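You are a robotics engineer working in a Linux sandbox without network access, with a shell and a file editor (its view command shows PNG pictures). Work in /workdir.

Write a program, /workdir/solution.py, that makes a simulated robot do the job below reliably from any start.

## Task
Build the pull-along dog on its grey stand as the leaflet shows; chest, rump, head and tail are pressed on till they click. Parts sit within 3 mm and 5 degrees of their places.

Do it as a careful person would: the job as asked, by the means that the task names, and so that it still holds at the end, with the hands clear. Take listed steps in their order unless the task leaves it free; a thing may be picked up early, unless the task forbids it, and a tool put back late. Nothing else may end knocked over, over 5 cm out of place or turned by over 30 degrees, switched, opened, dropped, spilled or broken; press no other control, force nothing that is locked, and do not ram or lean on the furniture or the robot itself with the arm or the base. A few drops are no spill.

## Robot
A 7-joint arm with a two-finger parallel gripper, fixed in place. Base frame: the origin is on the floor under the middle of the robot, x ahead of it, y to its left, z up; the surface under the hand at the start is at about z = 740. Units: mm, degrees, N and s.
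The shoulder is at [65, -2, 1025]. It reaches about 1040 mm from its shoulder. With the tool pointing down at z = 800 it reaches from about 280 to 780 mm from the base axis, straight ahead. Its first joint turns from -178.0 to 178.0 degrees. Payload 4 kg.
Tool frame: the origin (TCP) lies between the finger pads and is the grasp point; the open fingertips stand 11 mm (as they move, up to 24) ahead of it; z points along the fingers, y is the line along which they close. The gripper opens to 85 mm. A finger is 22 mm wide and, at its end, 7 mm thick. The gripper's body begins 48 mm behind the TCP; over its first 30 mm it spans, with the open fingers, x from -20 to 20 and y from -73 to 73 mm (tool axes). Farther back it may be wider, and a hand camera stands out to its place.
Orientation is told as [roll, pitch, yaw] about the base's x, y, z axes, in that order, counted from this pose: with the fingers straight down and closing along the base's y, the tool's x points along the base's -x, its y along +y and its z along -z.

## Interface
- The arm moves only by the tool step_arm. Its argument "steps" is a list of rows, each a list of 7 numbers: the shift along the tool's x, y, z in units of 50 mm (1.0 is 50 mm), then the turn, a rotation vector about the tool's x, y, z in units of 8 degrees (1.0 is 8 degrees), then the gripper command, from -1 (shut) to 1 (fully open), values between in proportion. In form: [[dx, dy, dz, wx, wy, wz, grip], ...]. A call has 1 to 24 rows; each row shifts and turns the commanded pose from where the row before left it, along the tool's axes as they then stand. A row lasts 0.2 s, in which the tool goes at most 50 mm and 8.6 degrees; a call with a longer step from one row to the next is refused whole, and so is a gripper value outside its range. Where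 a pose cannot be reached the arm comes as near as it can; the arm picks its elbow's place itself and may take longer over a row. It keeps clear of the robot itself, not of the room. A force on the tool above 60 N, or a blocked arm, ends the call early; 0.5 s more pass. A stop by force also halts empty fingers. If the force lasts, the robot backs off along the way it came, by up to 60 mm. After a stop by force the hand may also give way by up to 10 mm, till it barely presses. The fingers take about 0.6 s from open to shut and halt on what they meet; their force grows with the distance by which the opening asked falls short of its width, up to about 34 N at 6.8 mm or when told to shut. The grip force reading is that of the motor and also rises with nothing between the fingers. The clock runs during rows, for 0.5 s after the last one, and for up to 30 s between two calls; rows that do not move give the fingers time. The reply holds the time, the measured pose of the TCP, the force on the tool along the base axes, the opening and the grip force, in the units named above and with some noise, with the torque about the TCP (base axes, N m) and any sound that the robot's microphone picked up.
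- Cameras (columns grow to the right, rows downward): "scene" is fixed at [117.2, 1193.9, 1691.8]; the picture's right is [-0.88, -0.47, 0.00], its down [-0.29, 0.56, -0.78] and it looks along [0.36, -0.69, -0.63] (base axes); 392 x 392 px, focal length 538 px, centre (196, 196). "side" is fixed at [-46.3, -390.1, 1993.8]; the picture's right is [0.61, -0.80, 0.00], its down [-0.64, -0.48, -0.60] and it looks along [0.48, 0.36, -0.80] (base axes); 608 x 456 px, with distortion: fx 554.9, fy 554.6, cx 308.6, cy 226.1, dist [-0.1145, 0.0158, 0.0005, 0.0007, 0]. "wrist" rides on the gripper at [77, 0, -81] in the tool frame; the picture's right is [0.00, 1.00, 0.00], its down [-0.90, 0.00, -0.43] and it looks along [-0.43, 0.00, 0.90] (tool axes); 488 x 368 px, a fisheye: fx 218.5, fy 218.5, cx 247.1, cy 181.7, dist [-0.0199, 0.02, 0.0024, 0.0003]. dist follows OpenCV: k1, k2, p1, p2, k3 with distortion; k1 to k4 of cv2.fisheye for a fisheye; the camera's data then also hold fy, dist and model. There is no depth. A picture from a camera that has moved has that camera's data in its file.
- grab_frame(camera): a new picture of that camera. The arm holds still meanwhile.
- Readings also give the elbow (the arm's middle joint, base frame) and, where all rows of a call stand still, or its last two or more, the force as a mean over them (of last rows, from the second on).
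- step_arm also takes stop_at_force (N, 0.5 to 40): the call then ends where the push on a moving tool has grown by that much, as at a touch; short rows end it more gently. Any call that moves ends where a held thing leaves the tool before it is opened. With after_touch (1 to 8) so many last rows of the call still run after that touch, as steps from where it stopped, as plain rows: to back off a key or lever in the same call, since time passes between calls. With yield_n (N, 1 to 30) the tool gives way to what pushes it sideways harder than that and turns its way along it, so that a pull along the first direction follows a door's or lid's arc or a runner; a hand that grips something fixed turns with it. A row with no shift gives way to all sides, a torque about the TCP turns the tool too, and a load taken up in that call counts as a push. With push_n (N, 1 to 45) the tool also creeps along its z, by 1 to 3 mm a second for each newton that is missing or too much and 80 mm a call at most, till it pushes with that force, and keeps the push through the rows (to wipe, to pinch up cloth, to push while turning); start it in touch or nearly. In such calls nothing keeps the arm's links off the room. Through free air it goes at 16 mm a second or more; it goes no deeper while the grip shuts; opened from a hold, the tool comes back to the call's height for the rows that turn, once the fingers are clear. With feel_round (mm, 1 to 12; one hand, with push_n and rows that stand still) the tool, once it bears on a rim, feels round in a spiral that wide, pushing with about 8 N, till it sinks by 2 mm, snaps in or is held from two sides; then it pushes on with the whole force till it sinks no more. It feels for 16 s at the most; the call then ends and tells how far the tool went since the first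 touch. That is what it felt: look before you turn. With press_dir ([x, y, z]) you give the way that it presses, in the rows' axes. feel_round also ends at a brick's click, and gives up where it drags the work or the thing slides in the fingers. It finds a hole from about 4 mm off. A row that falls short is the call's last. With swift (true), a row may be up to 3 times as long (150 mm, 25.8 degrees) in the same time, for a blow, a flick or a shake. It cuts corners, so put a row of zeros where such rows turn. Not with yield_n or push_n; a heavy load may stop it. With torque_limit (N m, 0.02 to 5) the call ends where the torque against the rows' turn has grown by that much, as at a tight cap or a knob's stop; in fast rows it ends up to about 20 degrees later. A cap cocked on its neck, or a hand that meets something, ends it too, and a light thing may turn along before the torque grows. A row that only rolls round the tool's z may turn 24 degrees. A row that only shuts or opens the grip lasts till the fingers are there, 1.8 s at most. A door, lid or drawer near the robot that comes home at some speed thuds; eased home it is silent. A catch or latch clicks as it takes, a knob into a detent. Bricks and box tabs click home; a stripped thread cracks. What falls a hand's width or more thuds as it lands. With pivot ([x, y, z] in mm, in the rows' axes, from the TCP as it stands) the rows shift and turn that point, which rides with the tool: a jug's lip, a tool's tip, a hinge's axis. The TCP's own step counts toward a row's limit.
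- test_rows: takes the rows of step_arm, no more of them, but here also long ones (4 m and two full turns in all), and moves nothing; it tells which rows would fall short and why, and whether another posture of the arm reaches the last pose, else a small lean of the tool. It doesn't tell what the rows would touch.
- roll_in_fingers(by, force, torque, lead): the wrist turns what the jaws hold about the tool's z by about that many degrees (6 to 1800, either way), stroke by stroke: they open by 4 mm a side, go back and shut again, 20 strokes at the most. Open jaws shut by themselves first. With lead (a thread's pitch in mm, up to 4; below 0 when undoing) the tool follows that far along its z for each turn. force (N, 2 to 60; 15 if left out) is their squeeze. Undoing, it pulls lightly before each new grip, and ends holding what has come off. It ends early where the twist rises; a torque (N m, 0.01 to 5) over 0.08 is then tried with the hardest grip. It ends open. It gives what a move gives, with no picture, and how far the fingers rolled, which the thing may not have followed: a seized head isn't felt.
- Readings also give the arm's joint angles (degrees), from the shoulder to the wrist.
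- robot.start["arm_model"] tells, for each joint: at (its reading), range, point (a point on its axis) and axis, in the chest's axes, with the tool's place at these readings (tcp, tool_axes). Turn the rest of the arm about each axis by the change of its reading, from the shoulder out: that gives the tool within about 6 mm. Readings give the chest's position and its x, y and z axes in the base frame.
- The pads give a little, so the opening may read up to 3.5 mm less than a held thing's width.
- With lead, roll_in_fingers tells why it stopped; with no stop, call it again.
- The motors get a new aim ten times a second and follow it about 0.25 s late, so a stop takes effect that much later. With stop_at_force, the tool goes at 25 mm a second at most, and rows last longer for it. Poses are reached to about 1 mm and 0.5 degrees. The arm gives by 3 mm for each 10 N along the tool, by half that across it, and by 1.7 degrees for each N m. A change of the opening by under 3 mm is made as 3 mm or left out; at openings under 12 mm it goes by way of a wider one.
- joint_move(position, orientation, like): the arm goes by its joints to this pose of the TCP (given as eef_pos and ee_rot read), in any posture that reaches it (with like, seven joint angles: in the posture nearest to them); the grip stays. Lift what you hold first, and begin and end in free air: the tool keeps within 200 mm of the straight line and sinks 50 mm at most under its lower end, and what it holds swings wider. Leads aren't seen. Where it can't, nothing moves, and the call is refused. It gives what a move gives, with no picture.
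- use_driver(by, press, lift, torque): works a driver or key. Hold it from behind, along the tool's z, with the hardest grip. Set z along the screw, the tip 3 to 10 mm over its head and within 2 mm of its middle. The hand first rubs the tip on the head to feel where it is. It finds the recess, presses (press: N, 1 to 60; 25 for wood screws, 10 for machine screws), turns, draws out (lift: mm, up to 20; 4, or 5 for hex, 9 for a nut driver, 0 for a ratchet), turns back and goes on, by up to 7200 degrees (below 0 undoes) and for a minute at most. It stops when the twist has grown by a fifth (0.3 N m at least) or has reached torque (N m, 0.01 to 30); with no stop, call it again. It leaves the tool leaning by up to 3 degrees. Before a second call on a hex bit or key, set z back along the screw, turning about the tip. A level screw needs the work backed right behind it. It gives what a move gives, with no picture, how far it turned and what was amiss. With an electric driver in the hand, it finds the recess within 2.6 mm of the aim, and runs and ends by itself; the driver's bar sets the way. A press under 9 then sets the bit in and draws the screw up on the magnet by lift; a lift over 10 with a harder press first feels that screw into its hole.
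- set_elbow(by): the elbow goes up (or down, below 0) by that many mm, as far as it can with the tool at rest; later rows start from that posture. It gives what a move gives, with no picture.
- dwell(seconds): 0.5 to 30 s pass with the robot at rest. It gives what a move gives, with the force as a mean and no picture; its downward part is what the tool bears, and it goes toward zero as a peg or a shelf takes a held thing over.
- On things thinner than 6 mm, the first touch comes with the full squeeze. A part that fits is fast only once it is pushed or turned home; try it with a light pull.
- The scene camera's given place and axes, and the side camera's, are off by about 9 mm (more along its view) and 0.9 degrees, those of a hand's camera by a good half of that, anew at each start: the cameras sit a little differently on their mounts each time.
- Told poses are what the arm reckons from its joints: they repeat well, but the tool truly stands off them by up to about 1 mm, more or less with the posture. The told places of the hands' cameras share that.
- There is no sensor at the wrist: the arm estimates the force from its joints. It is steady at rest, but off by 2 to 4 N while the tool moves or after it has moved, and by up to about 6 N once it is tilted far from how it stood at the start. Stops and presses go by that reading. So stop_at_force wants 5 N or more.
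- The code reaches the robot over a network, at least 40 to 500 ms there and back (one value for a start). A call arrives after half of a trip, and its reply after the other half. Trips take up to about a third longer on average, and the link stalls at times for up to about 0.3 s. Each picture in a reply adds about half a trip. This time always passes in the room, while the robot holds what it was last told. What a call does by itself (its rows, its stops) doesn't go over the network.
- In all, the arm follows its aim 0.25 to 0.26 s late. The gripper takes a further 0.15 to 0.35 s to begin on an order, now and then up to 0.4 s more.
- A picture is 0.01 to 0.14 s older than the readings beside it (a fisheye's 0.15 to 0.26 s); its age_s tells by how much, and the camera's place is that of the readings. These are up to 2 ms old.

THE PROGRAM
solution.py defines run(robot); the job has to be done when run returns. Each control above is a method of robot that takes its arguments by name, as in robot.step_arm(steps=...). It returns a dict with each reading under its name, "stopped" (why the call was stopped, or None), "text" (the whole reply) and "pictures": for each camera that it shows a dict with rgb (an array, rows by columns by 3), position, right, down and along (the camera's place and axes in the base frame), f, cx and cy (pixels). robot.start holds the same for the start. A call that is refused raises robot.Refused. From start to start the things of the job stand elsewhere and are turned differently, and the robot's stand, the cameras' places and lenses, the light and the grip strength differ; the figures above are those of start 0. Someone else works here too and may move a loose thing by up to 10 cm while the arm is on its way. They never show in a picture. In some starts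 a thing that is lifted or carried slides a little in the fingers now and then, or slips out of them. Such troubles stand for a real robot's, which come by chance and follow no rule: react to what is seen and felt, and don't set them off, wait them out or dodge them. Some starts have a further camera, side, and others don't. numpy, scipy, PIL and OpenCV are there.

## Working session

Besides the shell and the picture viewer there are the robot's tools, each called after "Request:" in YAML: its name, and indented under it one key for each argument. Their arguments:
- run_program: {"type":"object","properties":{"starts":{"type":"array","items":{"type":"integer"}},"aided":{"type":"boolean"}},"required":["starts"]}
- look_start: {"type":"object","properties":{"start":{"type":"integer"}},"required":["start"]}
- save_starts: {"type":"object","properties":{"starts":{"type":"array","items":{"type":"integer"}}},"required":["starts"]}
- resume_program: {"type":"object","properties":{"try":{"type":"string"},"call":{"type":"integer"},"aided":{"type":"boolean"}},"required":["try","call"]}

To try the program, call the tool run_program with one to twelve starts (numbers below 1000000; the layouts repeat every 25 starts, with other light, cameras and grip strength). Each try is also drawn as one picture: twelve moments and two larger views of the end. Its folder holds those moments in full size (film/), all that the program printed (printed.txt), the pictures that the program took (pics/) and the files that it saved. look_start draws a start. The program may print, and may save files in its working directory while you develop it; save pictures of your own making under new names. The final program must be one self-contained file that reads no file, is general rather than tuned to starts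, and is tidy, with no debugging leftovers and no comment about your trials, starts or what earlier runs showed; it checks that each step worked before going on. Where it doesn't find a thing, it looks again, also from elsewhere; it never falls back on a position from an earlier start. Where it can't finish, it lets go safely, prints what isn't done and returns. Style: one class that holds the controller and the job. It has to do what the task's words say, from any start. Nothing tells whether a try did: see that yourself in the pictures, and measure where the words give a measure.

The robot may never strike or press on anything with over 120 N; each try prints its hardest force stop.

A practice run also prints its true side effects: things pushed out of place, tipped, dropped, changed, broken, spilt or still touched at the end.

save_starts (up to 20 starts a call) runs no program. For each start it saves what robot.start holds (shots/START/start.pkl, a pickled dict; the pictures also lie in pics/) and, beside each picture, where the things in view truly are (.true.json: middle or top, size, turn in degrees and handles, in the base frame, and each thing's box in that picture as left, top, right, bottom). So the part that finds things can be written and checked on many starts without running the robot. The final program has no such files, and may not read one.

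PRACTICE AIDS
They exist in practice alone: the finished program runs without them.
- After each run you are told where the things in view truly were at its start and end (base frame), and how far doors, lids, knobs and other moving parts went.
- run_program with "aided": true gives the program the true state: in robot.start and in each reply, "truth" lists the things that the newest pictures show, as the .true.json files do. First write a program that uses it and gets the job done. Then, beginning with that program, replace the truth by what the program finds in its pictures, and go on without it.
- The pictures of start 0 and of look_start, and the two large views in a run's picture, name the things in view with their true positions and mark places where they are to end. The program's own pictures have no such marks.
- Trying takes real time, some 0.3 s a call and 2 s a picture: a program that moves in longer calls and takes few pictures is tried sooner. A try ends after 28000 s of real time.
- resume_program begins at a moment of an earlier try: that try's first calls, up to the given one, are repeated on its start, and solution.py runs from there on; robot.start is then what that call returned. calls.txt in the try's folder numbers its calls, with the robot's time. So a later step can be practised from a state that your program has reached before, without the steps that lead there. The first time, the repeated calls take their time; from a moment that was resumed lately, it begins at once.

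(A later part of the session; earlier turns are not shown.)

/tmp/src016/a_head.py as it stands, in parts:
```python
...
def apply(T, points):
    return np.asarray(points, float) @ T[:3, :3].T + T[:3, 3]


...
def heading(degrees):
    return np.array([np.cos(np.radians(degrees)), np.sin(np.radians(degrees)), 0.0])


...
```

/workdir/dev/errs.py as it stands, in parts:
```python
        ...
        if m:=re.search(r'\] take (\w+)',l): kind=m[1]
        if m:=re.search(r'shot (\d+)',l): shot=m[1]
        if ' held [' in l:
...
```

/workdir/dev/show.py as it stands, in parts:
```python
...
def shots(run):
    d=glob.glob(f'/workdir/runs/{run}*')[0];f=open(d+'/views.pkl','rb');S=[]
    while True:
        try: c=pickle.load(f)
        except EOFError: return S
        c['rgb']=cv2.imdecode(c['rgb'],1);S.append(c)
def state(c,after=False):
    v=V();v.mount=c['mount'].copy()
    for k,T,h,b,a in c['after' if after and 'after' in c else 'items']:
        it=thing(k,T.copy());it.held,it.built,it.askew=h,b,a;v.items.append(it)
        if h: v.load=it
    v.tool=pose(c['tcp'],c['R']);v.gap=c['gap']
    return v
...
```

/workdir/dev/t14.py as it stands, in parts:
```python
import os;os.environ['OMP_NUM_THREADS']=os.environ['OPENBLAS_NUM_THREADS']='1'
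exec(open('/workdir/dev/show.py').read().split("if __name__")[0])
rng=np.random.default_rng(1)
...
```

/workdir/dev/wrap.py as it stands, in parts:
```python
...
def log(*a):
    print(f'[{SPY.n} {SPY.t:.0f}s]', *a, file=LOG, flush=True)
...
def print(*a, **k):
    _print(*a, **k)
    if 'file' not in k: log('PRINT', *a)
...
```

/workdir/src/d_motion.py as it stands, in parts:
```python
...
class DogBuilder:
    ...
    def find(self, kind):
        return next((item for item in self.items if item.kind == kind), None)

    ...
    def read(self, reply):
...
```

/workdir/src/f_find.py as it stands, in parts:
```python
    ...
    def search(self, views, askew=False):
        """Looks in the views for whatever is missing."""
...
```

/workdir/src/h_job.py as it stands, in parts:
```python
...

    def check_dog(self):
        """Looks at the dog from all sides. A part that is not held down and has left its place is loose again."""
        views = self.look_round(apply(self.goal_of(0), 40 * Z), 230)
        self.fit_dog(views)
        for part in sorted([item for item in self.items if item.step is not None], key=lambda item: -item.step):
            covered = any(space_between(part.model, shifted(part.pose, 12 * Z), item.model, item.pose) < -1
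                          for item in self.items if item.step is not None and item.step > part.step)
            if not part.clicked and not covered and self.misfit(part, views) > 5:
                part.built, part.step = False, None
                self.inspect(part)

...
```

Request:
run_program:
  starts: [101,102,105,106,107,111]
  aided: true

```text
start 101: the program ran to its end; ended at 929 s after 577 calls; force stops 0; side effects: none; picture: runs/018_start101/film.png
truly, at the start (base frame, mm): toy chassis middle [369.0, 263.0, 755.0], turned 61.0 degrees; pair of toy wheels middle [538.0, 247.0, 762.0], turned -102.0 degrees; pair of toy wheels middle [596.0, 359.0, 762.0], turned -93.0 degrees; toy collar middle [702.0, 364.0, 745.0], turned -94.0 degrees; toy ear middle [500.0, 64.0, 746.0], turned 177.0 degrees; toy ear middle [667.0, -211.0, 746.0], turned -153.0 degrees; toy dog chest middle [557.0, -69.0, 760.0], turned -135.0 degrees; spotted toy rump middle [356.0, -232.0, 762.0], turned 62.0 degrees; toy dog head middle [716.0, 9.0, 761.0], turned 29.0 degrees; toy tail middle [581.0, -318.0, 811.0], turned -112.0 degrees
truly, at the end (base frame, mm): toy chassis middle [600.0, 104.0, 785.0], turned -90.0 degrees; pair of toy wheels middle [600.0, 156.0, 782.0], turned -90.0 degrees; pair of toy wheels middle [600.0, 36.0, 782.0], turned -90.0 degrees; toy collar middle [600.0, 164.0, 837.0], turned -17.0 degrees; toy ear middle [585.0, 159.0, 870.0], turned -90.0 degrees; toy ear middle [616.0, 160.0, 870.0], turned 91.0 degrees; toy dog chest middle [600.0, 143.0, 823.0], turned -90.0 degrees; spotted toy rump middle [601.0, 47.0, 810.0], turned -90.0 degrees; toy dog head middle [600.0, 184.0, 863.0], turned -90.0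 degrees; toy tail middle [601.0, 29.0, 853.0], turned -37.0 degrees; pull-along dog leaflet middle [910.0, 135.0, 873.0], turned -87.0 degrees
Setback: the chest slipped out of the fingers
Setback: the tail did not go in
The dog is built.

start 102: the program ran to its end; ended at 949 s after 502 calls; force stops 0; side effects: none; picture: runs/018_start102/film.png
truly, at the start (base frame, mm): toy chassis middle [491.0, 364.0, 755.0], turned -138.0 degrees; pair of toy wheels middle [710.0, 198.0, 762.0], turned -74.0 degrees; pair of toy wheels middle [683.0, 379.0, 762.0], turned -114.0 degrees; toy collar middle [487.0, 546.0, 745.0], turned 9.0 degrees; toy ear middle [558.0, -363.0, 746.0], turned 14.0 degrees; toy ear middle [586.0, -52.0, 746.0], turned -125.0 degrees; toy dog chest middle [744.0, -63.0, 760.0], turned -106.0 degrees; spotted toy rump middle [418.0, -108.0, 762.0], turned -88.0 degrees; toy dog head middle [656.0, 11.0, 761.0], turned 57.0 degrees; toy tail middle [656.0, -219.0, 811.0], turned -72.0 degrees
truly, at the end (base frame, mm): toy chassis middle [600.0, 104.0, 785.0], turned -90.0 degrees; pair of toy wheels middle [601.0, 156.0, 782.0], turned -91.0 degrees; pair of toy wheels middle [601.0, 36.0, 782.0], turned -90.0 degrees; toy collar middle [600.0, 163.0, 837.0], turned -95.0 degrees; toy ear middle [616.0, 160.0, 870.0], turned 89.0 degrees; toy ear middle [586.0, 159.0, 870.0], turned -90.0 degrees; toy dog chest middle [601.0, 143.0, 823.0], turned -90.0 degrees; spotted toy rump middle [600.0, 47.0, 810.0], turned -90.0 degrees; toy dog head middle [601.0, 184.0, 863.0], turned -90.0 degrees; toy tail middle [600.0, 29.0, 853.0], turned 114.0 degrees; peg block middle [640.0, -171.0, 765.0], turned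 -72.0 degrees; pull-along dog leaflet middle [912.0, 3.0, 873.0], turned -93.0 degrees
Setback: the head slipped out of the fingers
The dog is built.

start 105: the program ran to its end; ended at 1385 s after 707 calls; force stops 0; side effects: none; picture: runs/018_start105/film.png
truly, at the start (base frame, mm): toy chassis middle [511.0, 540.0, 755.0], turned -116.0 degrees; pair of toy wheels middle [697.0, 323.0, 762.0], turned -60.0 degrees; pair of toy wheels middle [567.0, 365.0, 762.0], turned -51.0 degrees; toy collar middle [377.0, 222.0, 745.0], turned -146.0 degrees; toy ear middle [666.0, 194.0, 746.0], turned -43.0 degrees; toy ear middle [606.0, 43.0, 746.0], turned 136.0 degrees; toy dog chest middle [739.0, -196.0, 760.0], turned 81.0 degrees; spotted toy rump middle [751.0, -36.0, 762.0], turned 63.0 degrees; toy dog head middle [476.0, 73.0, 761.0], turned -85.0 degrees; toy tail middle [662.0, -243.0, 811.0], turned -82.0 degrees
truly, at the end (base frame, mm): toy chassis middle [600.0, 204.0, 785.0], turned -90.0 degrees; pair of toy wheels middle [601.0, 255.0, 782.0], turned -90.0 degrees; pair of toy wheels middle [600.0, 135.0, 782.0], turned -89.0 degrees; toy collar middle [600.0, 262.0, 837.0], turned 108.0 degrees; toy ear middle [585.0, 260.0, 870.0], turned -92.0 degrees; toy ear middle [616.0, 258.0, 870.0], turned 88.0 degrees; toy dog chest middle [600.0, 243.0, 823.0], turned -90.0 degrees; spotted toy rump middle [601.0, 147.0, 810.0], turned -90.0 degrees; toy dog head middle [601.0, 283.0, 863.0], turned -91.0 degrees; toy tail middle [601.0, 129.0, 853.0], turned -159.0 degrees
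Setback: the ear does not sit right
Setback: the tail does not sit right
The dog is built.

start 106: the program ran to its end; ended at 900 s after 486 calls; force stops 0; side effects: none; picture: runs/018_start106/film.png
truly, at the start (base frame, mm): toy chassis middle [438.0, 330.0, 755.0], turned -92.0 degrees; pair of toy wheels middle [603.0, 116.0, 762.0], turned -109.0 degrees; pair of toy wheels middle [682.0, 252.0, 762.0], turned -88.0 degrees; toy collar middle [834.0, 369.0, 745.0], turned -88.0 degrees; toy ear middle [764.0, -354.0, 746.0], turned -33.0 degrees; toy ear middle [575.0, -446.0, 746.0], turned -110.0 degrees; toy dog chest middle [483.0, 104.0, 760.0], turned -46.0 degrees; spotted toy rump middle [451.0, -358.0, 762.0], turned -94.0 degrees; toy dog head middle [626.0, -154.0, 761.0], turned 43.0 degrees; toy tail middle [618.0, -377.0, 811.0], turned -73.0 degrees; peg block middle [604.0, -329.0, 765.0], turned -73.0 degrees
truly, at the end (base frame, mm): toy chassis middle [600.0, 4.0, 785.0], turned -89.0 degrees; pair of toy wheels middle [600.0, 55.0, 782.0], turned -89.0 degrees; pair of toy wheels middle [602.0, -65.0, 782.0], turned -89.0 degrees; toy collar middle [599.0, 62.0, 837.0], turned 167.0 degrees; toy ear middle [583.0, 59.0, 870.0], turned -90.0 degrees; toy ear middle [614.0, 59.0, 870.0], turned 91.0 degrees; toy dog chest middle [599.0, 43.0, 823.0], turned -88.0 degrees; spotted toy rump middle [601.0, -53.0, 810.0], turned -89.0 degrees; toy dog head middle [598.0, 83.0, 863.0], turned -89.0 degrees; toy tail middle [602.0, -71.0, 853.0], turned 124.0 degrees; peg block middle [604.0, -329.0, 765.0], turned -73.0 degrees; pull-along dog leaflet middle [885.0, 35.0, 873.0], turned -97.0 degrees
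The dog is built.

start 107: the program ran to its end; ended at 1109 s after 602 calls; force stops 0; side effects: none; picture: runs/018_start107/film.png
truly, at the start (base frame, mm): toy chassis middle [412.0, 169.0, 755.0], turned -123.0 degrees; pair of toy wheels middle [552.0, 298.0, 762.0], turned -78.0 degrees; pair of toy wheels middle [671.0, 349.0, 762.0], turned -105.0 degrees; toy collar middle [484.0, 445.0, 745.0], turned -157.0 degrees; toy ear middle [753.0, -110.0, 746.0], turned 58.0 degrees; toy ear middle [678.0, -15.0, 746.0], turned 35.0 degrees; toy dog chest middle [500.0, -52.0, 760.0], turned -70.0 degrees; spotted toy rump middle [484.0, -261.0, 762.0], turned -141.0 degrees; toy dog head middle [874.0, -308.0, 761.0], turned 85.0 degrees; toy tail middle [704.0, -279.0, 811.0], turned -66.0 degrees; peg block middle [684.0, -233.0, 765.0], turned -66.0 degrees
truly, at the end (base frame, mm): toy chassis middle [600.0, 104.0, 785.0], turned -89.0 degrees; pair of toy wheels middle [599.0, 155.0, 782.0], turned -89.0 degrees; pair of toy wheels middle [602.0, 35.0, 782.0], turned -89.0 degrees; toy collar middle [599.0, 163.0, 837.0], turned 79.0 degrees; toy ear middle [615.0, 160.0, 870.0], turned 90.0 degrees; toy ear middle [584.0, 159.0, 871.0], turned -88.0 degrees; toy dog chest middle [599.0, 143.0, 823.0], turned -89.0 degrees; spotted toy rump middle [601.0, 47.0, 810.0], turned -89.0 degrees; toy dog head middle [599.0, 184.0, 863.0], turned -90.0 degrees; toy tail middle [601.0, 29.0, 853.0], turned 155.0 degrees; pull-along dog leaflet middle [863.0, 193.0, 873.0], turned -88.0 degrees
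Setback: the chest slipped out of the fingers
Setback: the ear slipped out of the fingers
The dog is built.

start 111: the program ran to its end; ended at 1286 s after 677 calls; force stops 1, the hardest at 75 N; side effects: none; picture: runs/018_start111/film.png
truly, at the start (base frame, mm): toy chassis middle [418.0, 97.0, 755.0], turned -173.0 degrees; pair of toy wheels middle [639.0, 233.0, 762.0], turned -93.0 degrees; pair of toy wheels middle [743.0, 308.0, 762.0], turned -91.0 degrees; toy collar middle [647.0, 307.0, 745.0], turned -11.0 degrees; toy ear middle [599.0, -390.0, 746.0], turned -102.0 degrees; toy ear middle [518.0, -67.0, 746.0], turned -124.0 degrees; toy dog chest middle [725.0, 0.0, 760.0], turned -122.0 degrees; spotted toy rump middle [542.0, -196.0, 762.0], turned 136.0 degrees; toy dog head middle [655.0, -136.0, 761.0], turned -106.0 degrees; toy tail middle [775.0, -305.0, 811.0], turned -116.0 degrees
truly, at the end (base frame, mm): toy chassis middle [600.0, 54.0, 785.0], turned -89.0 degrees; pair of toy wheels middle [600.0, 106.0, 782.0], turned -89.0 degrees; pair of toy wheels middle [602.0, -14.0, 782.0], turned -89.0 degrees; toy collar middle [600.0, 113.0, 837.0], turned -73.0 degrees; toy ear middle [615.0, 109.0, 870.0], turned 88.0 degrees; toy ear middle [584.0, 110.0, 871.0], turned -91.0 degrees; toy dog chest middle [599.0, 93.0, 823.0], turned -90.0 degrees; spotted toy rump middle [600.0, -3.0, 810.0], turned -89.0 degrees; toy dog head middle [600.0, 134.0, 863.0], turned -91.0 degrees; toy tail middle [601.0, -21.0, 853.0], turned 93.0 degrees
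Setback: a move was stopped: stopped in row 1: the force on the tool passed its limit at 75 N (the readings are from after the stop); the commanded pose is now the measured one
Setback: the ear slipped out of the fingers
Setback: the ear slipped out of the fingers
The dog is built.
```

```bash
cd /workdir && grep -n -B32 -A14 "passed its limit" runs/018_start111/log.txt | cut -c1-260 | head -90
```

```text
91-[160 289s]    held [-0.3  0.   1.2] [-0.2  0.3  0. ] 0.68 ERR [-0.8  0.9  2. ] tilt 0
92-[160 289s] insert 3 T[0 0 0]
93-[165 299s]    shot 31 q [ 21  42  20  80 -15  61 -89]
94-[165 299s]    held [ 0.3 -0.7 -0. ] [ 0.1  0.1 -0. ] 0.73 ERR [-0.6  0.1  2.1] tilt 0
95-[168 302s]    shot 32 q [ 21  44  19  81 -16  58 -88]
96-[168 302s]    held [ 0.1  0.1 -0.7] [-0.2  0.3 -0.2] 0.73 ERR [-0.3 -0.1  1. ] tilt 0
97-[169 304s]    proud [-0.2 -0.5 -0. ]
98-[171 306s]    shot 33 q [ 21  45  19  82 -16  55 -88]
99-[171 306s]    held [-0.3 -0.1 -0.4] [0.1 0.1 0.1] 0.76 ERR [-1.  -0.4  0.7] tilt 0
100-[171 306s]    proud [-0.1 -0.1  0.2]
101-[172 307s]     step_arm5 {'push_n': 18, 'press_dir': [0.0, 0.0, 1.0]} p=[600.6, 101.9, 830.0] F=[-4.6, -0.4, 16.7] gap=40.0 gf=34.3 heard: snap
102-[173 309s]     step_arm5 {'push_n': 20, 'press_dir': [0.0, 0.0, 1.0]} p=[600.7, 101.9, 829.9] F=[-5.5, -0.5, 18.6] gap=40.0 gf=32.7 
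103-[176 314s] mount_part
104-[176 314s]   plan rump@[ 543.5 -197.1  761.3] e=0.78 a=0.88 w40 tip[ 0  0 20] tilt 0>0 final=True 
105-[181 329s]    shot 34 q [-18  41   8  88  -7  52 -17]
106-[181 329s]   reidentify [v] rump@[ 542.5 -195.7  760.5] e=0.76 a=0.91 -> rump@[ 542.5 -195.7  760.5] e=0.76 a=0.91 0.7s
107-[181 329s] take rump@[ 542.5 -195.7  760.5] e=0.76 a=0.91 T[ 0  0 43] 40.20
108-[185 336s]     step_arm3 {} p=[542.1, -195.8, 781.2] F=[-0.4, 0.9, 1.9] gap=40.0 gf=34.2 
109-[188 339s]    shot 35 q [-17  42   8  90  -7  48 -16]
110-[188 339s]    held [-1.2  0.   0.2] [ 0.1 -0.3  0.1] 0.7 ERR [-1.2  0.5  1.1] tilt 0
111-[188 339s] insert 4 T[0 0 0]
112-[193 349s]    shot 36 q [-15  44 -26  80  20  61  76]
113-[193 349s]    held [0.4 0.9 0.2] [0.  1.5 0.3] 0.68 ERR [-1.2  0.8  2.2] tilt 2
114-[196 351s]    shot 37 q [-14  44 -25  82  21  58  74]
115-[196 351s]    slide 0.23 0.61 [ 5.5  0.7 -2.8]
116-[196 351s]    held [ 6.3 -0.2 -3.1] [ 0.5 20.1 -0.2] 0.61 ERR [-1.9  0.4  1.2] tilt 20
117-[199 355s]    shot 38 q [  5  46 -13  81  34  64  57]
118-[199 355s]    slide 0.24 0.75 [ 6.   0.2 -4.8]
119-[199 355s]    held [ 6.   0.2 -4.8] [-0.3 22.7  0.3] 0.75 ERR [-0.8  0.5  2.6] tilt 20
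120-[202 360s]    shot 39 q [19 52 -5 75 43 76 47]
121-[202 360s]    slide 0.58 0.64 [-0.3 -0.2 -0.3]
122-[202 360s]    held [-0.1 -0.2 -0.3] [-0.2  0.9 -0.1] 0.58 ERR [-1.6  0.6  1.7] tilt 3
123:[203 362s]     step_arm1 {} p=[603.0, 14.0, 862.2] F=[-2.1, 2.8, 3.0] gap=40.8 gf=33.9 stops so far: 1, the hardest at 75 N | stopped in row 1: the force on the tool passed its limit at 75 N (the readings are from after the stop); the commanded pose is now
124:[203 362s] PRINT Setback: a move was stopped: stopped in row 1: the force on the tool passed its limit at 75 N (the readings are from after the stop); the commanded pose is now the measured one
125-[203 362s] recover
126-[204 364s]     step_arm3 {} p=[603.5, 12.9, 862.5] F=[-1.7, 2.6, 1.8] gap=40.8 gf=34.1 stops so far: 1, the hardest at 75 N
127-[205 365s]     step_arm3 {} p=[603.9, 13.2, 891.8] F=[-1.6, 3.6, -0.8] gap=40.8 gf=33.4 stops so far: 1, the hardest at 75 N
128-[205 365s] put_down T[ 494 -241  740] T[ 494 -241  740]
129-[206 370s]     step_arm22 {} p=[456.6, -12.9, 854.0] F=[0.0, -1.8, -0.2] gap=40.8 gf=33.6 stops so far: 1, the hardest at 75 N
130-[207 375s]     step_arm22 {} p=[499.5, -80.1, 841.1] F=[-1.9, 0.0, -1.2] gap=40.8 gf=33.7 stops so far: 1, the hardest at 75 N
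131-[208 379s]     step_arm17 {} p=[478.7, -247.6, 829.4] F=[-0.6, -0.3, -0.1] gap=40.8 gf=33.2 stops so far: 1, the hardest at 75 N
132-[209 380s]     step_arm1 {} p=[479.5, -246.4, 812.3] F=[-0.9, 1.2, 0.9] gap=40.8 gf=33.4 stops so far: 1, the hardest at 75 N
133-[210 381s]     dwell0 {} p=[479.2, -246.4, 812.2] F=[-0.8, 1.1, 1.1] gap=40.8 gf=33.1 stops so far: 1, the hardest at 75 N
134-[211 381s]    shot 40 q [-49  43  10 119 -86  50 -27]
135-[211 381s]    held [-0.5 -0.8 -0.8] [-0.  -0.2 -0.9] 0.81 ERR [-2.   0.2  1.5] tilt 1
136-[212 384s]     step_arm11 {'stop_at_force': 6} p=[479.8, -247.2, 772.4] F=[0.0, 0.6, 3.1] gap=40.8 gf=34.4 stops so far: 1, the hardest at 75 N
137-[213 386s]     step_arm3 {} p=[479.7, -246.7, 771.3] F=[-0.5, 1.1, 2.3] gap=50.4 gf=0.0 stops so far: 1, the hardest at 75 N
138-[214 388s]     step_arm3 {} p=[443.9, -260.2, 811.3] F=[-1.2, 0.3, 0.7] gap=50.4 gf=0.1 stops so far: 1, the hardest at 75 N
```

```bash
cd /workdir && grep -n -B75 -A6 "did not go in" runs/018_start101/log.txt | cut -c1-230
```

```text
253-[421 706s] insert 9 T[0 0 0]
254-[425 713s]    shot 79 q [ 11  37  15  75 -10  69  35]
255-[425 713s]    held [-0.5  0.2 -0. ] [-0.1 -0.  -0. ] 0.71 ERR [0.6 0.1 0.3] tilt 0
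256-[428 716s]    shot 80 q [ 10  39  14  77 -11  67  36]
257-[428 716s]    held [ 0.1 -0.   0.1] [ 0.  -0.3 -0.1] 0.83 ERR [ 0.6 -0.2  0.3] tilt 0
258-[429 718s]     step_arm9 {'stop_at_force': 7} p=[601.7, 30.8, 905.4] F=[1.2, 0.2, 0.5] gap=17.5 gf=34.7 stopped in row 7: TOUCH
259-[429 718s]    proud [ 0.5  0.9 11.1]
260-[431 719s]    shot 81 q [ 10  39  14  78 -11  65  35]
261-[431 719s]    held [-0.5  0.1 -0. ] [-0.1 -0.6  0.1] 0.7 ERR [-0.  -0.2  0.3] tilt 1
262-[431 719s]    proud [ 0.3  0.6 11.6]
263-[431 719s]    proud [ 0.3  0.6 11.6]
264-[431 719s]    proud [ 0.3  0.6 11.6]
265-[431 719s]    proud [ 0.3  0.6 11.6]
266-[431 719s]    proud [ 0.3  0.6 11.6]
267-[434 722s]    shot 82 q [ 10  38  14  77 -11  66  35]
268-[434 722s]    held [-0.4  0.1  0. ] [ 0.1 -0.4 -0. ] 0.71 ERR [ 0.8  0.4 -0. ] tilt 1
269-[437 724s]    shot 83 q [ 10  38  14  79 -11  64  36]
270-[437 724s]    held [-0.3  0.1  0. ] [-0.1 -0.   0. ] 0.76 ERR [0.3 0.1 0.6] tilt 0
271-[438 726s]     step_arm9 {'stop_at_force': 7} p=[601.4, 29.8, 904.6] F=[1.2, 1.5, 0.9] gap=17.5 gf=35.1 stopped in row 8: TOUCH
272-[438 726s]    proud [ 0.  -0.6 10.3]
273-[440 728s]    shot 84 q [ 10  38  14  79 -11  64  36]
274-[440 728s]    held [ 1.  -0.2  0. ] [0.1 0.8 0. ] 0.74 ERR [1.2 0.3 0.2] tilt 1
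275-[440 728s]    proud [ 0.9  0.  10.6]
276-[440 728s]    proud [ 0.9  0.  10.6]
277-[440 728s]    proud [ 0.9  0.  10.6]
278-[440 728s]    proud [ 0.9  0.  10.6]
279-[440 728s]    proud [ 0.9  0.  10.6]
280-[443 730s]    shot 85 q [ 10  38  14  78 -11  65  36]
281-[443 730s]    held [-1.7 -0.1  0.1] [ 0.1 -2.1 -0.1] 0.85 ERR [-0.1 -0.2  0. ] tilt 2
282-[446 732s]    shot 86 q [ 10  37  13  80 -11  62  36]
283-[446 732s]    held [ 1.7  0.1 -0.1] [-0.1  2.2  0.1] 0.79 ERR [ 0.9 -0.2  0.6] tilt 0
284-[449 734s]    shot 87 q [ 10  38  14  78 -10  65  35]
285-[449 734s]    held [-1.8 -0.1  0.1] [ 0.1 -2.2 -0.1] 0.77 ERR [ 0.4 -0.7  0.3] tilt 2
286-[452 737s]    shot 88 q [ 10  37  13  80 -11  63  36]
287-[452 737s]    held [ 1.4  0.2 -0.1] [-0.2  2.1  0.1] 0.75 ERR [ 1.  -0.7  0.7] tilt 0
288-[454 740s]     step_arm9 {'stop_at_force': 7} p=[602.5, 28.6, 905.9] F=[1.8, 0.0, 1.7] gap=17.5 gf=34.7 stopped in row 7: TOUCH
289-[454 740s]    proud [ 1.  -1.6 11.6]
290-[456 741s]    shot 89 q [ 10  38  13  78 -10  64  35]
291-[456 741s]    held [-0.4  0.   0. ] [-0.1 -0.9 -0.1] 0.75 ERR [ 1.5 -0.   0.3] tilt 3
292-[456 741s]    proud [ 0.4 -1.7 11.5]
293-[456 741s]    proud [ 0.4 -1.7 11.5]
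294-[456 741s]    proud [ 0.4 -1.7 11.5]
295-[456 741s]    proud [ 0.4 -1.7 11.5]
296-[456 741s]    proud [ 0.4 -1.7 11.5]
297-[459 744s]    shot 90 q [ 10  38  14  78 -10  65  35]
298-[459 744s]    held [-1.8 -0.  -0.2] [ 0.  -1.7 -0. ] 0.7 ERR [ 0.5 -0.3  0.2] tilt 3
299-[462 746s]    shot 91 q [  9  37  12  81 -12  62  37]
300-[462 746s]    held [ 1.9 -0.   0.1] [-0.1  1.9  0. ] 0.8 ERR [ 1.9 -0.1  0.1] tilt 0
301-[465 748s]    shot 92 q [  9  38  13  78 -11  65  36]
302-[465 748s]    slide 0.62 0.76 [-3.2  0.8 -0.7]
303-[465 748s]    held [-1.8  0.  -0.4] [ 0.1 -2.9 -0.1] 0.76 ERR [ 0.5 -0.5  0.2] tilt 2
304-[468 752s]    shot 93 q [  9  36  12  82 -12  61  37]
305-[468 752s]    held [-0.3 -0.2 -0.1] [-0.1  0.3 -0.1] 0.77 ERR [-0.   0.  -0.1] tilt 0
306-[469 754s]     step_arm9 {'stop_at_force': 7} p=[601.4, 31.2, 905.7] F=[1.0, -2.0, 0.2] gap=17.5 gf=34.7 stopped in row 7: TOUCH
307-[469 754s]    proud [ 1.1  2.1 11.9]
308-[471 755s]    shot 94 q [  8  36  12  82 -12  60  37]
309-[471 755s]    held [-0.1  0.4  0. ] [-0.2 -0.3  0. ] 0.77 ERR [ 0.5  0.3 -0. ] tilt 0
310-[471 755s]    proud [ 1.2  1.8 11.8]
311-[471 755s]    proud [ 1.2  1.8 11.8]
312-[471 755s]    proud [ 1.2  1.8 11.8]
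313-[471 755s]    proud [ 1.2  1.8 11.8]
314-[471 755s]    proud [ 1.2  1.8 11.8]
315-[474 758s]    shot 95 q [  8  36  12  82 -12  61  37]
316-[474 758s]    held [-0.  -0.4 -0.1] [ 0.2 -0.1 -0.1] 0.81 ERR [ 0.2 -0.7  0.2] tilt 0
317-[477 760s]    shot 96 q [  8  36  12  82 -12  60  37]
318-[477 760s]    held [-0.2 -0.1  0.2] [ 0.1 -0.4  0. ] 0.8 ERR [ 0.7 -0.6  0.2] tilt 0
319-[478 762s]     step_arm9 {'stop_at_force': 7} p=[602.2, 28.4, 905.5] F=[0.7, -0.5, 2.1] gap=17.5 gf=34.6 stopped in row 6: TOUCH
320-[478 762s]    proud [ 1.5 -0.5 11.6]
321-[480 763s]    shot 97 q [  8  36  12  82 -12  59  38]
322-[480 763s]    held [-0.1  0.3 -0.1] [-0.2 -0.1  0. ] 0.73 ERR [ 0.8 -0.2  0.2] tilt 0
323-[480 763s]    proud [ 1.7 -0.8 11.6]
324-[480 763s]    proud [ 1.7 -0.8 11.6]
325-[480 763s]    proud [ 1.7 -0.8 11.6]
326-[480 763s]    proud [ 1.7 -0.8 11.6]
327-[480 763s]    proud [ 1.7 -0.8 11.6]
328:[481 765s] PRINT Setback: the tail did not go in
329-[481 765s] recover
330-[482 766s]     step_arm3 {} p=[601.7, 28.5, 914.1] F=[0.4, -0.1, -0.4] gap=17.5 gf=34.8 
331-[483 767s] put_down T[ 464 -151  751] T[ 458 -153  747]
332-[487 773s]    shot 98 q [ 7 62 29 62 -2 94  7]
333-[487 773s]    held [-0.4 -0.5 -0.3] [0.2 0.4 0.1] 0.71 ERR [-0.1 -0.4  0.1] tilt 45
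334-[491 781s] inspect tail@[ 478.2 -146.2  747.9] e=0.71 a=0.78
```

```bash
cd /workdir && cat dev/show.py && python dev/show.py 018_start111 36 37 38 39
```

```text
# python dev/show.py RUN shot[:kind[:width]] ...   -> dev/m.png ; outlines of the things as believed at the NEXT shot (or at this one with ^)
exec(open('/workdir/dev/off.py').read())
import glob
def shots(run):
    d=glob.glob(f'/workdir/runs/{run}*')[0];f=open(d+'/views.pkl','rb');S=[]
    while True:
        try: c=pickle.load(f)
        except EOFError: return S
        c['rgb']=cv2.imdecode(c['rgb'],1);S.append(c)
def state(c,after=False):
    v=V();v.mount=c['mount'].copy()
    for k,T,h,b,a in c['after' if after and 'after' in c else 'items']:
        it=thing(k,T.copy());it.held,it.built,it.askew=h,b,a;v.items.append(it)
        if h: v.load=it
    v.tool=pose(c['tcp'],c['R']);v.gap=c['gap']
    return v
def full(v,view,n=520,lines=True):
    im=cv2.resize(view.lens['rgb'],None,fx=n/368,fy=n/368,interpolation=cv2.INTER_CUBIC);s=n/368
    for it in v.items if lines else []:
        for p in v.outline(view,it,v.items+[view.hand]).pixels: cv2.circle(im,(int((p[0]+.5)*s*16-8),int((p[1]+.5)*s*16-8)),10,(0,255,0),-1,cv2.LINE_AA,4)
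    return im
def tile(ims,cols,name='/workdir/dev/m.png'):
    h=max(i.shape[0] for i in ims);w=max(i.shape[1] for i in ims);cols=min(cols,len(ims));rows=-(-len(ims)//cols);o=np.zeros((h*rows,w*cols,3),np.uint8)
    for k,i in enumerate(ims): o[k//cols*h:k//cols*h+i.shape[0],k%cols*w:k%cols*w+i.shape[1]]=i
    cv2.imwrite(name,o[...,::-1])
if __name__=='__main__':
    S=shots(sys.argv[1]);ims=[]
    for a in sys.argv[2:]:
        p=a.split(':');c=S[int(p[0].rstrip('^r'))];v=state(c,'^' not in p[0]);view=mk(v,c)
        if len(p)>1:
            its=[i for i in v.items if i.kind in p[1].split(',')]
            if p[1]=='held': its=[i for i in v.items if i.held]
            its=[min([i for i in its if i.kind==k],key=lambda i:np.linalg.norm(apply(v.placed(i,view),np.zeros(3))-c['tcp'])) for k in {i.kind for i in its}]
            im=overlay(v,view,its,float(p[2]) if len(p)>2 else None)
        else: im=full(v,view,400,'r' not in p[0])
        im=np.ascontiguousarray(im);cv2.putText(im,a,(4,14),0,.5,(255,255,0));ims.append(im)
    tile(ims,3 if len(ims)!=4 else 2)
```

View /workdir/dev/m.png

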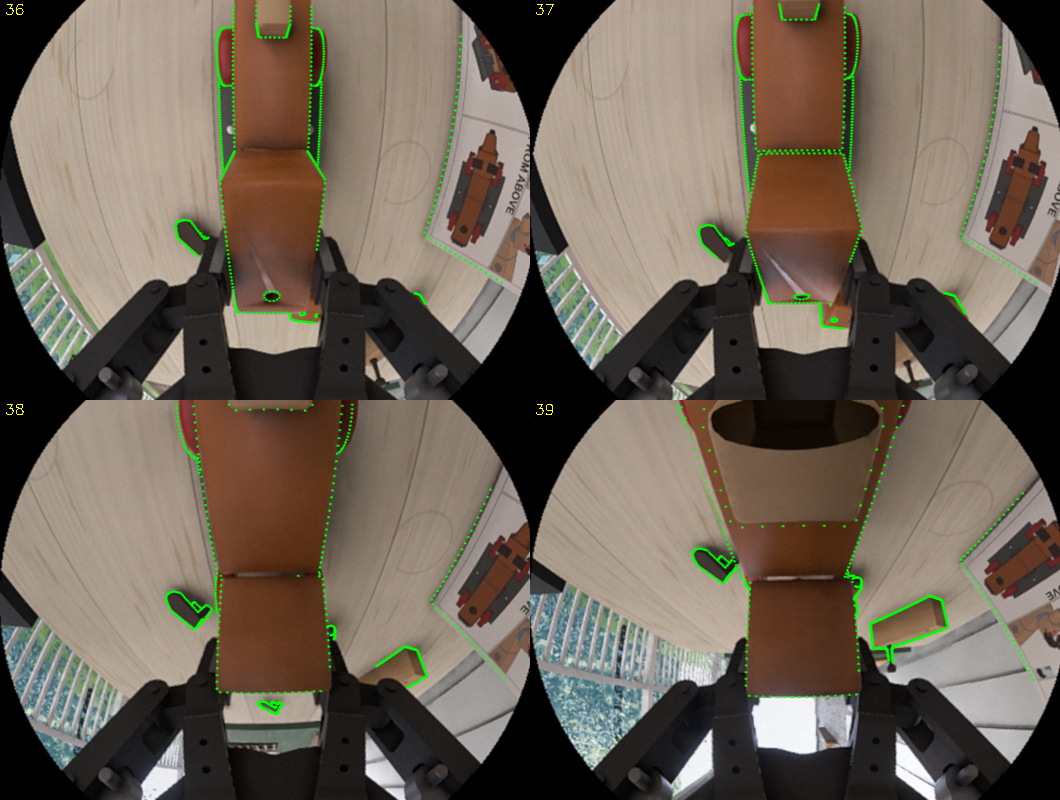

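```bash
cd /workdir && python dev/show.py 018_start101 80:held:110 81:held:110 85:held:110 86:held:110 87:held:110 89:held:110
```

```text
(no output)
```

View /workdir/dev/m.png

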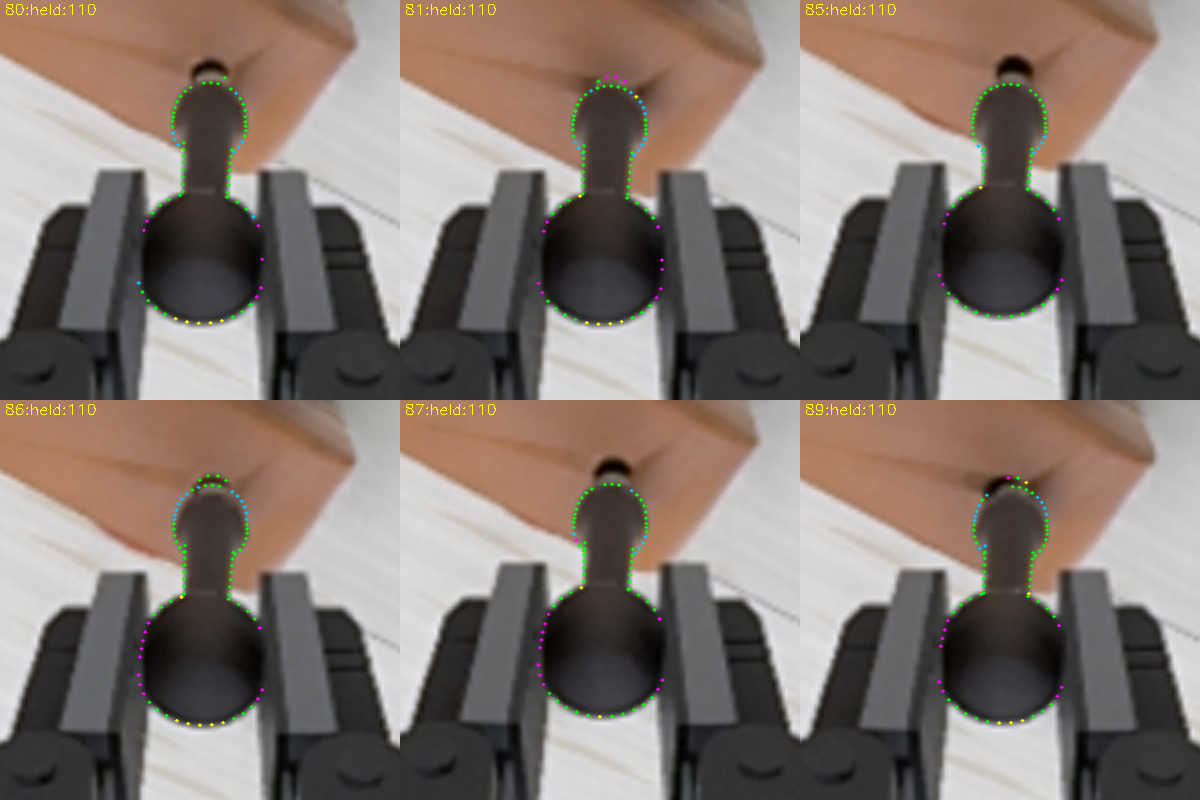

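```bash
cd /workdir && cat > dev/tailstat.py <<'EOF'
exec(open('/workdir/dev/show.py').read().split("if __name__")[0])
import re
for d in sorted(glob.glob('/workdir/runs/01[4-9]_*')+glob.glob('/workdir/runs/0[2-9]*')):
    try: L=open(d+'/log.txt').read().split('\n')
    except FileNotFoundError: continue
    if not any('insert 9' in l for l in L): continue
    S=shots(os.path.basename(d))
    on=False;out=[]
    for i,l in enumerate(L):
        if 'insert' in l: on='insert 9' in l
        if 'mount_part' in l or 'recover' in l or 'check_dog' in l: on=False
        if on and 'proud' in l and 'proud' not in L[i-1] and 'held' not in L[i-1] and 'push_n' not in L[i-1]:
            n=next(int(re.search(r'shot (\d+)',x).group(1)) for x in L[i:] if 'shot' in x)
            c=S[n];T=c['truth'] or []
            t=[x for x in T if 'tail' in x['name']];r=[x for x in T if 'rump' in x['name']]
            s=l.split('proud')[1]
            if t and r:
                t,r=t[0],r[0];hole=np.array(r['centre'])+18*heading(r['yaw'] if heading(r['yaw'])[1]<0 else r['yaw']+180)
                v=state(c);ru=v.find('rump')
                s+=f"  true mid-hole {np.round(np.array(t['centre'])-hole,1)[:2]} tilt {t.get('tilt')} holeErr {np.round(apply(ru.pose,(-18,0,44))-hole,1)[:2]}"
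            out.append(s)
    print(os.path.basename(d));[print('   ',o) for o in out]
EOF
python dev/tailstat.py 2>&1 | cut -c1-200; python - <<'EOF'
exec(open('/workdir/dev/show.py').read().split("if __name__")[0])
S=shots('018_start101');print([x for x in S[81]['truth'] if 'tail' in x['name'] or 'rump' in x['name']])
EOF
```

```text
014_start103
     [0.4 0.2 2.2]  true mid-hole [ 0.7 -0. ] tilt 1 holeErr [-1.6 -0.3]
014_start108
015_start109
     [ 1.  -0.4 10.5]  true mid-hole [2. 0.] tilt 3 holeErr [-0.7 -0.2]
015_start114
     [-0.1 -0.6 10.7]  true mid-hole [2. 0.] tilt 2 holeErr [1.7 1.2]
015_start115
     [ 0.3 -0.6  8.6]  true mid-hole [2. 0.] tilt 2 holeErr [0.2 2. ]
015_start119
     [ 0.5 -0.2 11. ]  true mid-hole [ 1. -5.] tilt 3 holeErr [-0.7  1.1]
016_start100
     [ 0.7  0.4 10.7]  true mid-hole [0.7 2. ] tilt 2 holeErr [1.3 0.6]
     [ 1.3  0.4 10. ]  true mid-hole [ 0.7 -0. ] tilt 3 holeErr [1.4 0.9]
     [-0.   1.7 10.7]  true mid-hole [0.7 3. ] tilt 3 holeErr [1.2 0.9]
     [ 2.2  0.2 10.1]  true mid-hole [3.7 2. ] tilt 1 holeErr [1.3 0.7]
016_start109
016_start110
     [0.1 0.4 1.2]  true mid-hole [0.3 1. ] tilt 1 holeErr [ 0.3 -1. ]
016_start113
     [-0.  -0.7 10.8]  true mid-hole [ 1.3 -0. ] tilt 1 holeErr [0.5 1.1]
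     [-0.3  0.5  9.9]  true mid-hole [1.3 1. ] tilt 1 holeErr [0.4 1.4]
016_start119
018_start101
     [ 0.5  0.9 11.1]  true mid-hole [2. 2.] tilt 1 holeErr [1.5 1.5]
     [ 0.  -0.6 10.3]  true mid-hole [1. 1.] tilt 1 holeErr [1.6 1.4]
     [ 1.  -1.6 11.6]  true mid-hole [ 1. -1.] tilt 3 holeErr [1.7 1.3]
     [ 1.1  2.1 11.9]  true mid-hole [2. 3.] tilt 0 holeErr [1.4 1.1]
     [ 1.5 -0.5 11.6]  true mid-hole [3. 0.] tilt 0 holeErr [1.8 1.4]
018_start102
018_start105
     [-0.   0.3  6.7]  true mid-hole [4. 5.] tilt 7 holeErr [0.4 0.7]
018_start106
018_start107
018_start111
     [ 0.4 -0.6  1.8]  true mid-hole [0. 0.] tilt 1 holeErr [1.  0.3]
[{'name': 'spotted toy rump', 'centre': [600.0, 47.0, 810.0], 'size': [94.0, 40.0, 44.0], 'yaw': -90.0, 'tilt': 0, 'foot_top_z': [788.0, 832.0]}, {'name': 'toy tail', 'centre': [602.0, 31.0, 865.0], 'size': [18.0, 18.0, 66.0], 'yaw': -88.0, 'tilt': 1, 'foot_top_z': [832.0, 898.0]}]
```

```bash
cd /workdir && for r in 015_start109 015_start114 015_start115 018_start105; do echo == $r; grep -A26 "insert 9" runs/$r/log.txt | grep -v "shot" | uniq -f3 | cut -c1-330 | head -22; done
```

```text
== 015_start109
[632 1071s] insert 9 T[0 0 0]
[636 1078s]    held [-1.  -0.2 -0. ] [ 0.3 -0.2 -0. ] 0.74 ERR [-1.2  0.7  1.1] tilt 2
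[639 1080s]    held [ 0.  -0.2  0.1] [ 0.3 -0.  -0. ] 0.78 ERR [-1.6  0.3  0.8] tilt 1
[640 1083s]     step_arm6 {'stop_at_force': 7} p=[603.2, 30.6, 905.9] F=[0.0, -0.2, 0.1] gap=17.6 gf=32.9 stopped in row 6: TOUCH
[640 1083s]    proud [ 1.  -0.4 10.5]
[641 1085s]     step_arm5 {'push_n': 10, 'press_dir': [0.02, -0.02, 1.0], 'feel_round': 4} p=[602.9, 29.8, 894.6] F=[-2.1, -0.4, 1.4] gap=17.6 gf=32.5 the tool went since the first touch: [0.4, -0.5, -0.3] | heard: snap | stopped in row 5: it sank and bears again, or is held from two sides; the commanded pose is now the measured
[642 1087s]     step_arm5 {'push_n': 25, 'press_dir': [0.01, -0.02, 1.0]} p=[605.0, 29.9, 890.5] F=[-3.0, -0.4, 20.7] gap=17.6 gf=32.7 
[644 1088s]    held [-3.5 -0.5 -0.6] [ 0.3  0.7 -0. ] 0.61 ERR [-3.7  0.6  5.1] tilt 3
[647 1094s] check_dog
[660 1116s]    seat [-1.3 -0.5  0.2] [0.2 1.7 0.9] 0.84
[660 1116s]    seat [ 0.4 -1.   0.1] [ 0.6 -1.8  2. ] 0.81
[662 1121s] PRINT The dog is built.
[662 1121s] mount [-0.2  1.7  0.9] [-0.2 -0.2 -0.6] cpu 93.845441052
[662 1121s] items stand@[600.2  94.5 760.9] leaflet@[863.2 116.  872.4] chassis@[600.8 103.5 785.4] wheels@[600.2 155.2 782.4] wheels@[600.5  34.5 782.4] chest@[600.8 142.3 823.4] rump@[600.8  46.3 810.4] collar@[600.  161.5 837.4] head@[600.8 182.8 863.4] tail@[600.8  28.3 853.4] block@[ 632.5 -323.   765.1] ear@[617.4 158.4 87
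== 015_start114
[709 1223s] insert 9 T[0 0 0]
[714 1236s]    held [ 0.4 -0.   0.3] [-0.   0.2 -0. ] 0.69 ERR [-1.   0.6  1.2] tilt 0
[717 1239s]    held [-0.3 -0.1  0.2] [ 0.  -0.4 -0. ] 0.69 ERR [-0.6 -0.2  1.3] tilt 0
[718 1241s]     step_arm6 {'stop_at_force': 7} p=[602.6, -21.0, 905.6] F=[0.2, 0.8, 1.8] gap=17.6 gf=44.4 stopped in row 6: TOUCH
[718 1241s]    proud [-0.1 -0.6 10.7]
[719 1259s]     step_arm5 {'push_n': 10, 'press_dir': [0.0, -0.0, 1.0], 'feel_round': 4} p=[599.4, -22.6, 889.8] F=[0.9, 2.1, 1.3] gap=17.6 gf=44.7 the tool went since the first touch: [-3.5, -1.6, -15.8] | heard: snap | stopped in row 5: it sank and bears again, or is held from two sides; the commanded pose is now the measured 
[720 1260s]     step_arm5 {'push_n': 25, 'press_dir': [-0.0, -0.02, 1.0]} p=[602.4, -22.2, 889.6] F=[-3.3, 2.2, 24.3] gap=17.6 gf=45.0 
[722 1261s]    held [-3.2 -0.  -0.5] [0.1 0.3 0. ] 0.31 ERR [-3.5  1.   5. ] tilt 2
[725 1267s] check_dog
[738 1287s]    seat [-0.8  0.5 -0.6] [ 0.1  1.  -1.4] 0.85
[738 1287s]    seat [ 1.5 -1.3 -0.4] [-0.8 -0.7  2.3] 0.77
[740 1291s] PRINT The dog is built.
[740 1291s] mount [  0.4  10.9 -11.3] [-0.4 -0.  -0.5] cpu 117.017097354
[740 1291s] items stand@[600.2  44.6 760.4] leaflet@[895.   36.7 872.8] chassis@[600.4  54.1 784.9] wheels@[601.  -15.6 781.9] wheels@[600.6 104.1 781.9] chest@[600.2  92.9 822.9] rump@[600.8  -3.1 809.9] collar@[598.8 111.9 836.9] head@[599.9 133.4 862.9] tail@[600.9 -21.1 852.9] block@[ 577.7 -376.5  764.6] ear@[616.1 109.  86
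== 015_start115
[446 863s] insert 9 T[0 0 0]
[451 873s]    held [-2.2  0.2 -0.3] [ 0.2 -1.6  0.1] 0.53 ERR [-1.3 -0.1  1.8] tilt 1
[454 876s]    held [-0.3  0.2  0.2] [ 0.2 -0.2  0.1] 0.63 ERR [-1.3 -0.5  1.8] tilt 2
[455 879s]     step_arm6 {'stop_at_force': 7} p=[651.1, -28.5, 903.5] F=[0.2, -1.3, 0.0] gap=18.1 gf=25.6 stopped in row 6: TOUCH
[455 879s]    proud [ 0.3 -0.6  8.6]
[456 885s]     step_arm5 {'push_n': 10, 'press_dir': [-0.53, -0.01, 0.85], 'feel_round': 4} p=[650.5, -29.6, 889.9] F=[-0.9, 0.4, 0.2] gap=17.6 gf=25.3 the tool went since the first touch: [-0.2, -1.1, -13.6] | heard: snap | stopped in row 5: it sank and bears again, or is held from two sides; the commanded pose is now the measu
[457 887s]     step_arm5 {'push_n': 25, 'press_dir': [-0.54, -0.01, 0.84]} p=[652.9, -29.4, 878.9] F=[-4.0, 0.1, 14.9] gap=17.6 gf=25.7 
[459 888s]    held [-0.5  0.1 -0.1] [ 0.1 -0.2  0. ] 0.53 ERR [-8.   0.6 13.5] tilt 2
[462 895s] check_dog
[475 919s]    seat [-1.7  0.5 -1.3] [ 1.3  1.6 -2.5] 0.77
[475 919s]    seat [ 0.1 -1.4 -0.9] [-0.4  1.5  0.6] 0.83
[477 925s] PRINT The dog is built.
[477 925s] mount [ 6.6 -1.2 -2. ] [ 0.  -0.3 -0.6] cpu 77.473366317
[477 925s] items stand@[649.8  44.8 760.8] leaflet@[940.9 117.2 872.7] chassis@[651.1  55.2 785.3] wheels@[651.6 106.6 782.3] wheels@[649.2 -15.2 782.3] chest@[651.1  94.  823.3] rump@[651.   -2.  810.3] collar@[651.1 113.1 837.3] head@[651.2 134.5 863.3] tail@[651.  -20.  853.3] block@[ 786.  -316.6  764.4] ear@[667.9 110.  870
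== 018_start105
[541 1090s] insert 9 T[0 0 0]
[546 1103s]    slide 0.52 0.62 [-3.4 -0.8  6. ]
[546 1103s]    held [-3.2 -0.8  6.1] [0.3 5.1 1.5] 0.62 ERR [-5.1 -0.5  6.8] tilt 1
[549 1108s]    held [0.2 0.5 0. ] [-0.5  0.4  0.1] 0.68 ERR [-4.9 -1.   6.6] tilt 6
[552 1110s]    held [-0.3  0.1 -0.1] [-0.1 -0.  -0.2] 0.69 ERR [-5.  -1.3  6.5] tilt 6
[553 1114s]     step_arm9 {'stop_at_force': 7} p=[606.5, 139.2, 906.2] F=[-0.7, -0.1, 0.1] gap=17.7 gf=43.6 stopped in row 9: TOUCH
[553 1114s]    proud [-0.   0.3  6.7]
[555 1115s]    held [-0.7 -0.1  0. ] [ 0.1 -0.9  0.1] 0.73 ERR [-5.  -0.8  6.3] tilt 7
[555 1115s]    proud [-0.  -0.5  6.7]
[556 1117s]     step_arm5 {'push_n': 18, 'press_dir': [0.1, 0.02, 0.99]} p=[610.0, 141.1, 904.9] F=[1.0, 1.5, 16.8] gap=17.7 gf=42.8 
[556 1117s]    proud [4.3 1.9 5.3]
[557 1118s]     step_arm5 {'push_n': 30, 'press_dir': [0.09, 0.01, 1.0]} p=[612.6, 143.2, 895.3] F=[3.6, 4.5, 22.1] gap=17.7 gf=43.8 
[557 1118s]    proud [ 7.4  4.1 -4.4]
[558 1121s]     step_arm3 {} p=[612.3, 143.3, 895.3] F=[0.5, 0.2, 0.4] gap=26.7 gf=0.1 heard: thud
[562 1126s]    seat [ 0.2 -0.1  0. ] [-0.   0.1 -0. ] 0.0
[576 1149s]    seat [-0.3  1.   0.8] [ 0.8 -0.6  0. ] 0.01
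[576 1149s] inspect tail@[600.4 129.7 852.6] e=0.73 a=0.79
--
[674 1326s] insert 9 T[0 0 0]
[680 1340s]    held [-0.2  1.6  0.2] [-1.2 -0.5 -0.5] 0.71 ERR [-0.3 -0.5  0.6] tilt 1
[683 1343s]    held [ 0.3 -0.5 -0.2] [0.4 1.1 0.2] 0.63 ERR [ 0.2 -0.5  0.7] tilt 2
[684 1346s]    proud [ 0.4 -0.1  1.3]
```

```bash
cd /workdir && grep -B32 -A8 "ear does not sit" runs/018_start105/log.txt | uniq -f3 | cut -c1-330
```

```text
[375 765s]    shot 66 q [ 28  46   8  55  -6  79 -23]
[375 765s]    held [-0.5  0.5  0.3] [-0.2 -0.1  0.7] 0.75 ERR [-0.1 -0.7  0.5] tilt 1
[378 767s]    shot 67 q [ 27  47   8  57  -7  76 -22]
[378 767s]    slide 0.6 0.81 [-36.8   0.9  17.2]
[378 767s]    held [-36.    0.7  17.3] [ 0.9 -1.  -0.2] 0.81 ERR [-0.2 -1.2  0.5] tilt 0
[381 772s]    shot 68 q [ 26  52   8  44  -6  84 -22]
[381 772s]    slide 0.08 0.74 [-33.4  -0.6  14.5]
[381 772s]    held [-33.4  -0.6  14.5] [-0.3  1.9  0.6] 0.74 ERR [ 4.1 -0.5 -2.5] tilt 0
[384 776s]    shot 69 q [ 23  62   8  20  -8  99 -21]
[384 776s]    slide 0.09 0.85 [-35.6  -0.7  16.9]
[384 776s]    held [-35.6  -0.7  16.9] [ 0.  -0.5  0.3] 0.85 ERR [ 0.9 -0.7 -0.6] tilt 0
[385 780s]     step_arm1 {} p=[699.8, 257.3, 962.8] F=[0.6, -0.4, 0.3] gap=19.1 gf=43.7 out of reach, approached as far as the arm can: row 1 (row 1: joint 4 at its end (1 is at the shoulder); short by 28.0 mm and 0.0 degrees)
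[386 782s]     step_arm18 {'stop_at_force': 7} p=[703.6, 256.2, 966.7] F=[0.2, 0.1, 0.3] gap=19.1 gf=43.7 out of reach, approached as far as the arm can: row 5 (row 5: joint 4 at its end (1 is at the shoulder); short by 4.0 mm and 0.0 degrees)
[386 782s]    proud [-15.2  -0.5   8.2]
[387 795s]     step_arm5 {'push_n': 10, 'press_dir': [-0.0, 0.01, 1.0], 'feel_round': 4} p=[704.0, 256.1, 886.7] F=[-1.9, -1.7, 1.7] gap=19.1 gf=44.2 
[389 796s]    shot 70 q [ 25  64  17  30 -16  88 -18]
[389 796s]    slide 0.0 0.49 [-11.3  -2.8 -79.5]
[389 796s]    held [-11.3  -2.8 -79.5] [ -1.  -38.7   1.5] 0.49 ERR [-5.  -1.1 -7.1] tilt 0
[389 796s]    proud [-26.2   1.5   7.9]
[390 799s]     step_arm5 {'push_n': 12, 'press_dir': [-0.0, 0.01, 1.0]} p=[703.9, 256.3, 869.6] F=[-1.6, -0.5, 0.5] gap=19.1 gf=43.6 
[390 799s]    proud [-26.4   1.7  -9. ]
[395 806s]    shot 71 q [ 24  64  17  22 -16  94 -19]
[395 806s]    seat [ 0.1  1.2 -0.1] [0.6 0.  0.2] 0.11
[400 814s]    shot 72 q [ 24  43  21  64 -30  76 -68]
[404 822s]    shot 73 q [29 41  8 62 -6 72  2]
[408 829s]    shot 74 q [33 44 -6 60 20 76 70]
[408 829s]    seat [-0.8  0.6  0. ] [0.4 1.8 1.6] 0.11
[408 829s] inspect ear@[616.2 259.6 869.4] e=0.76 a=0.89
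[413 835s]    shot 75 q [32 44 -6 62 21 73 71]
[417 843s]    shot 76 q [ 26  59   5  30  -4 101  -1]
[422 851s]    shot 77 q [ 24  43  16  65 -28  73 -70]
[422 851s]   reidentify [v v v] ear@[614.2 261.1 869.4] e=0.76 a=0.89 -> None 4.2s
[422 851s] PRINT Setback: the ear does not sit right
[422 851s] recover
[430 866s]    shot 78 q [ 15  44  17  67 -27  77 -66]
[434 873s]    shot 79 q [22 44  4 61 -3 75  0]
[438 881s]    shot 80 q [ 28  45 -11  64  23  77  66]
[438 881s]    seat [0.7 0.5 0.1] [-1.7 -0.8 -1. ] 0.65
[438 881s] explore
```

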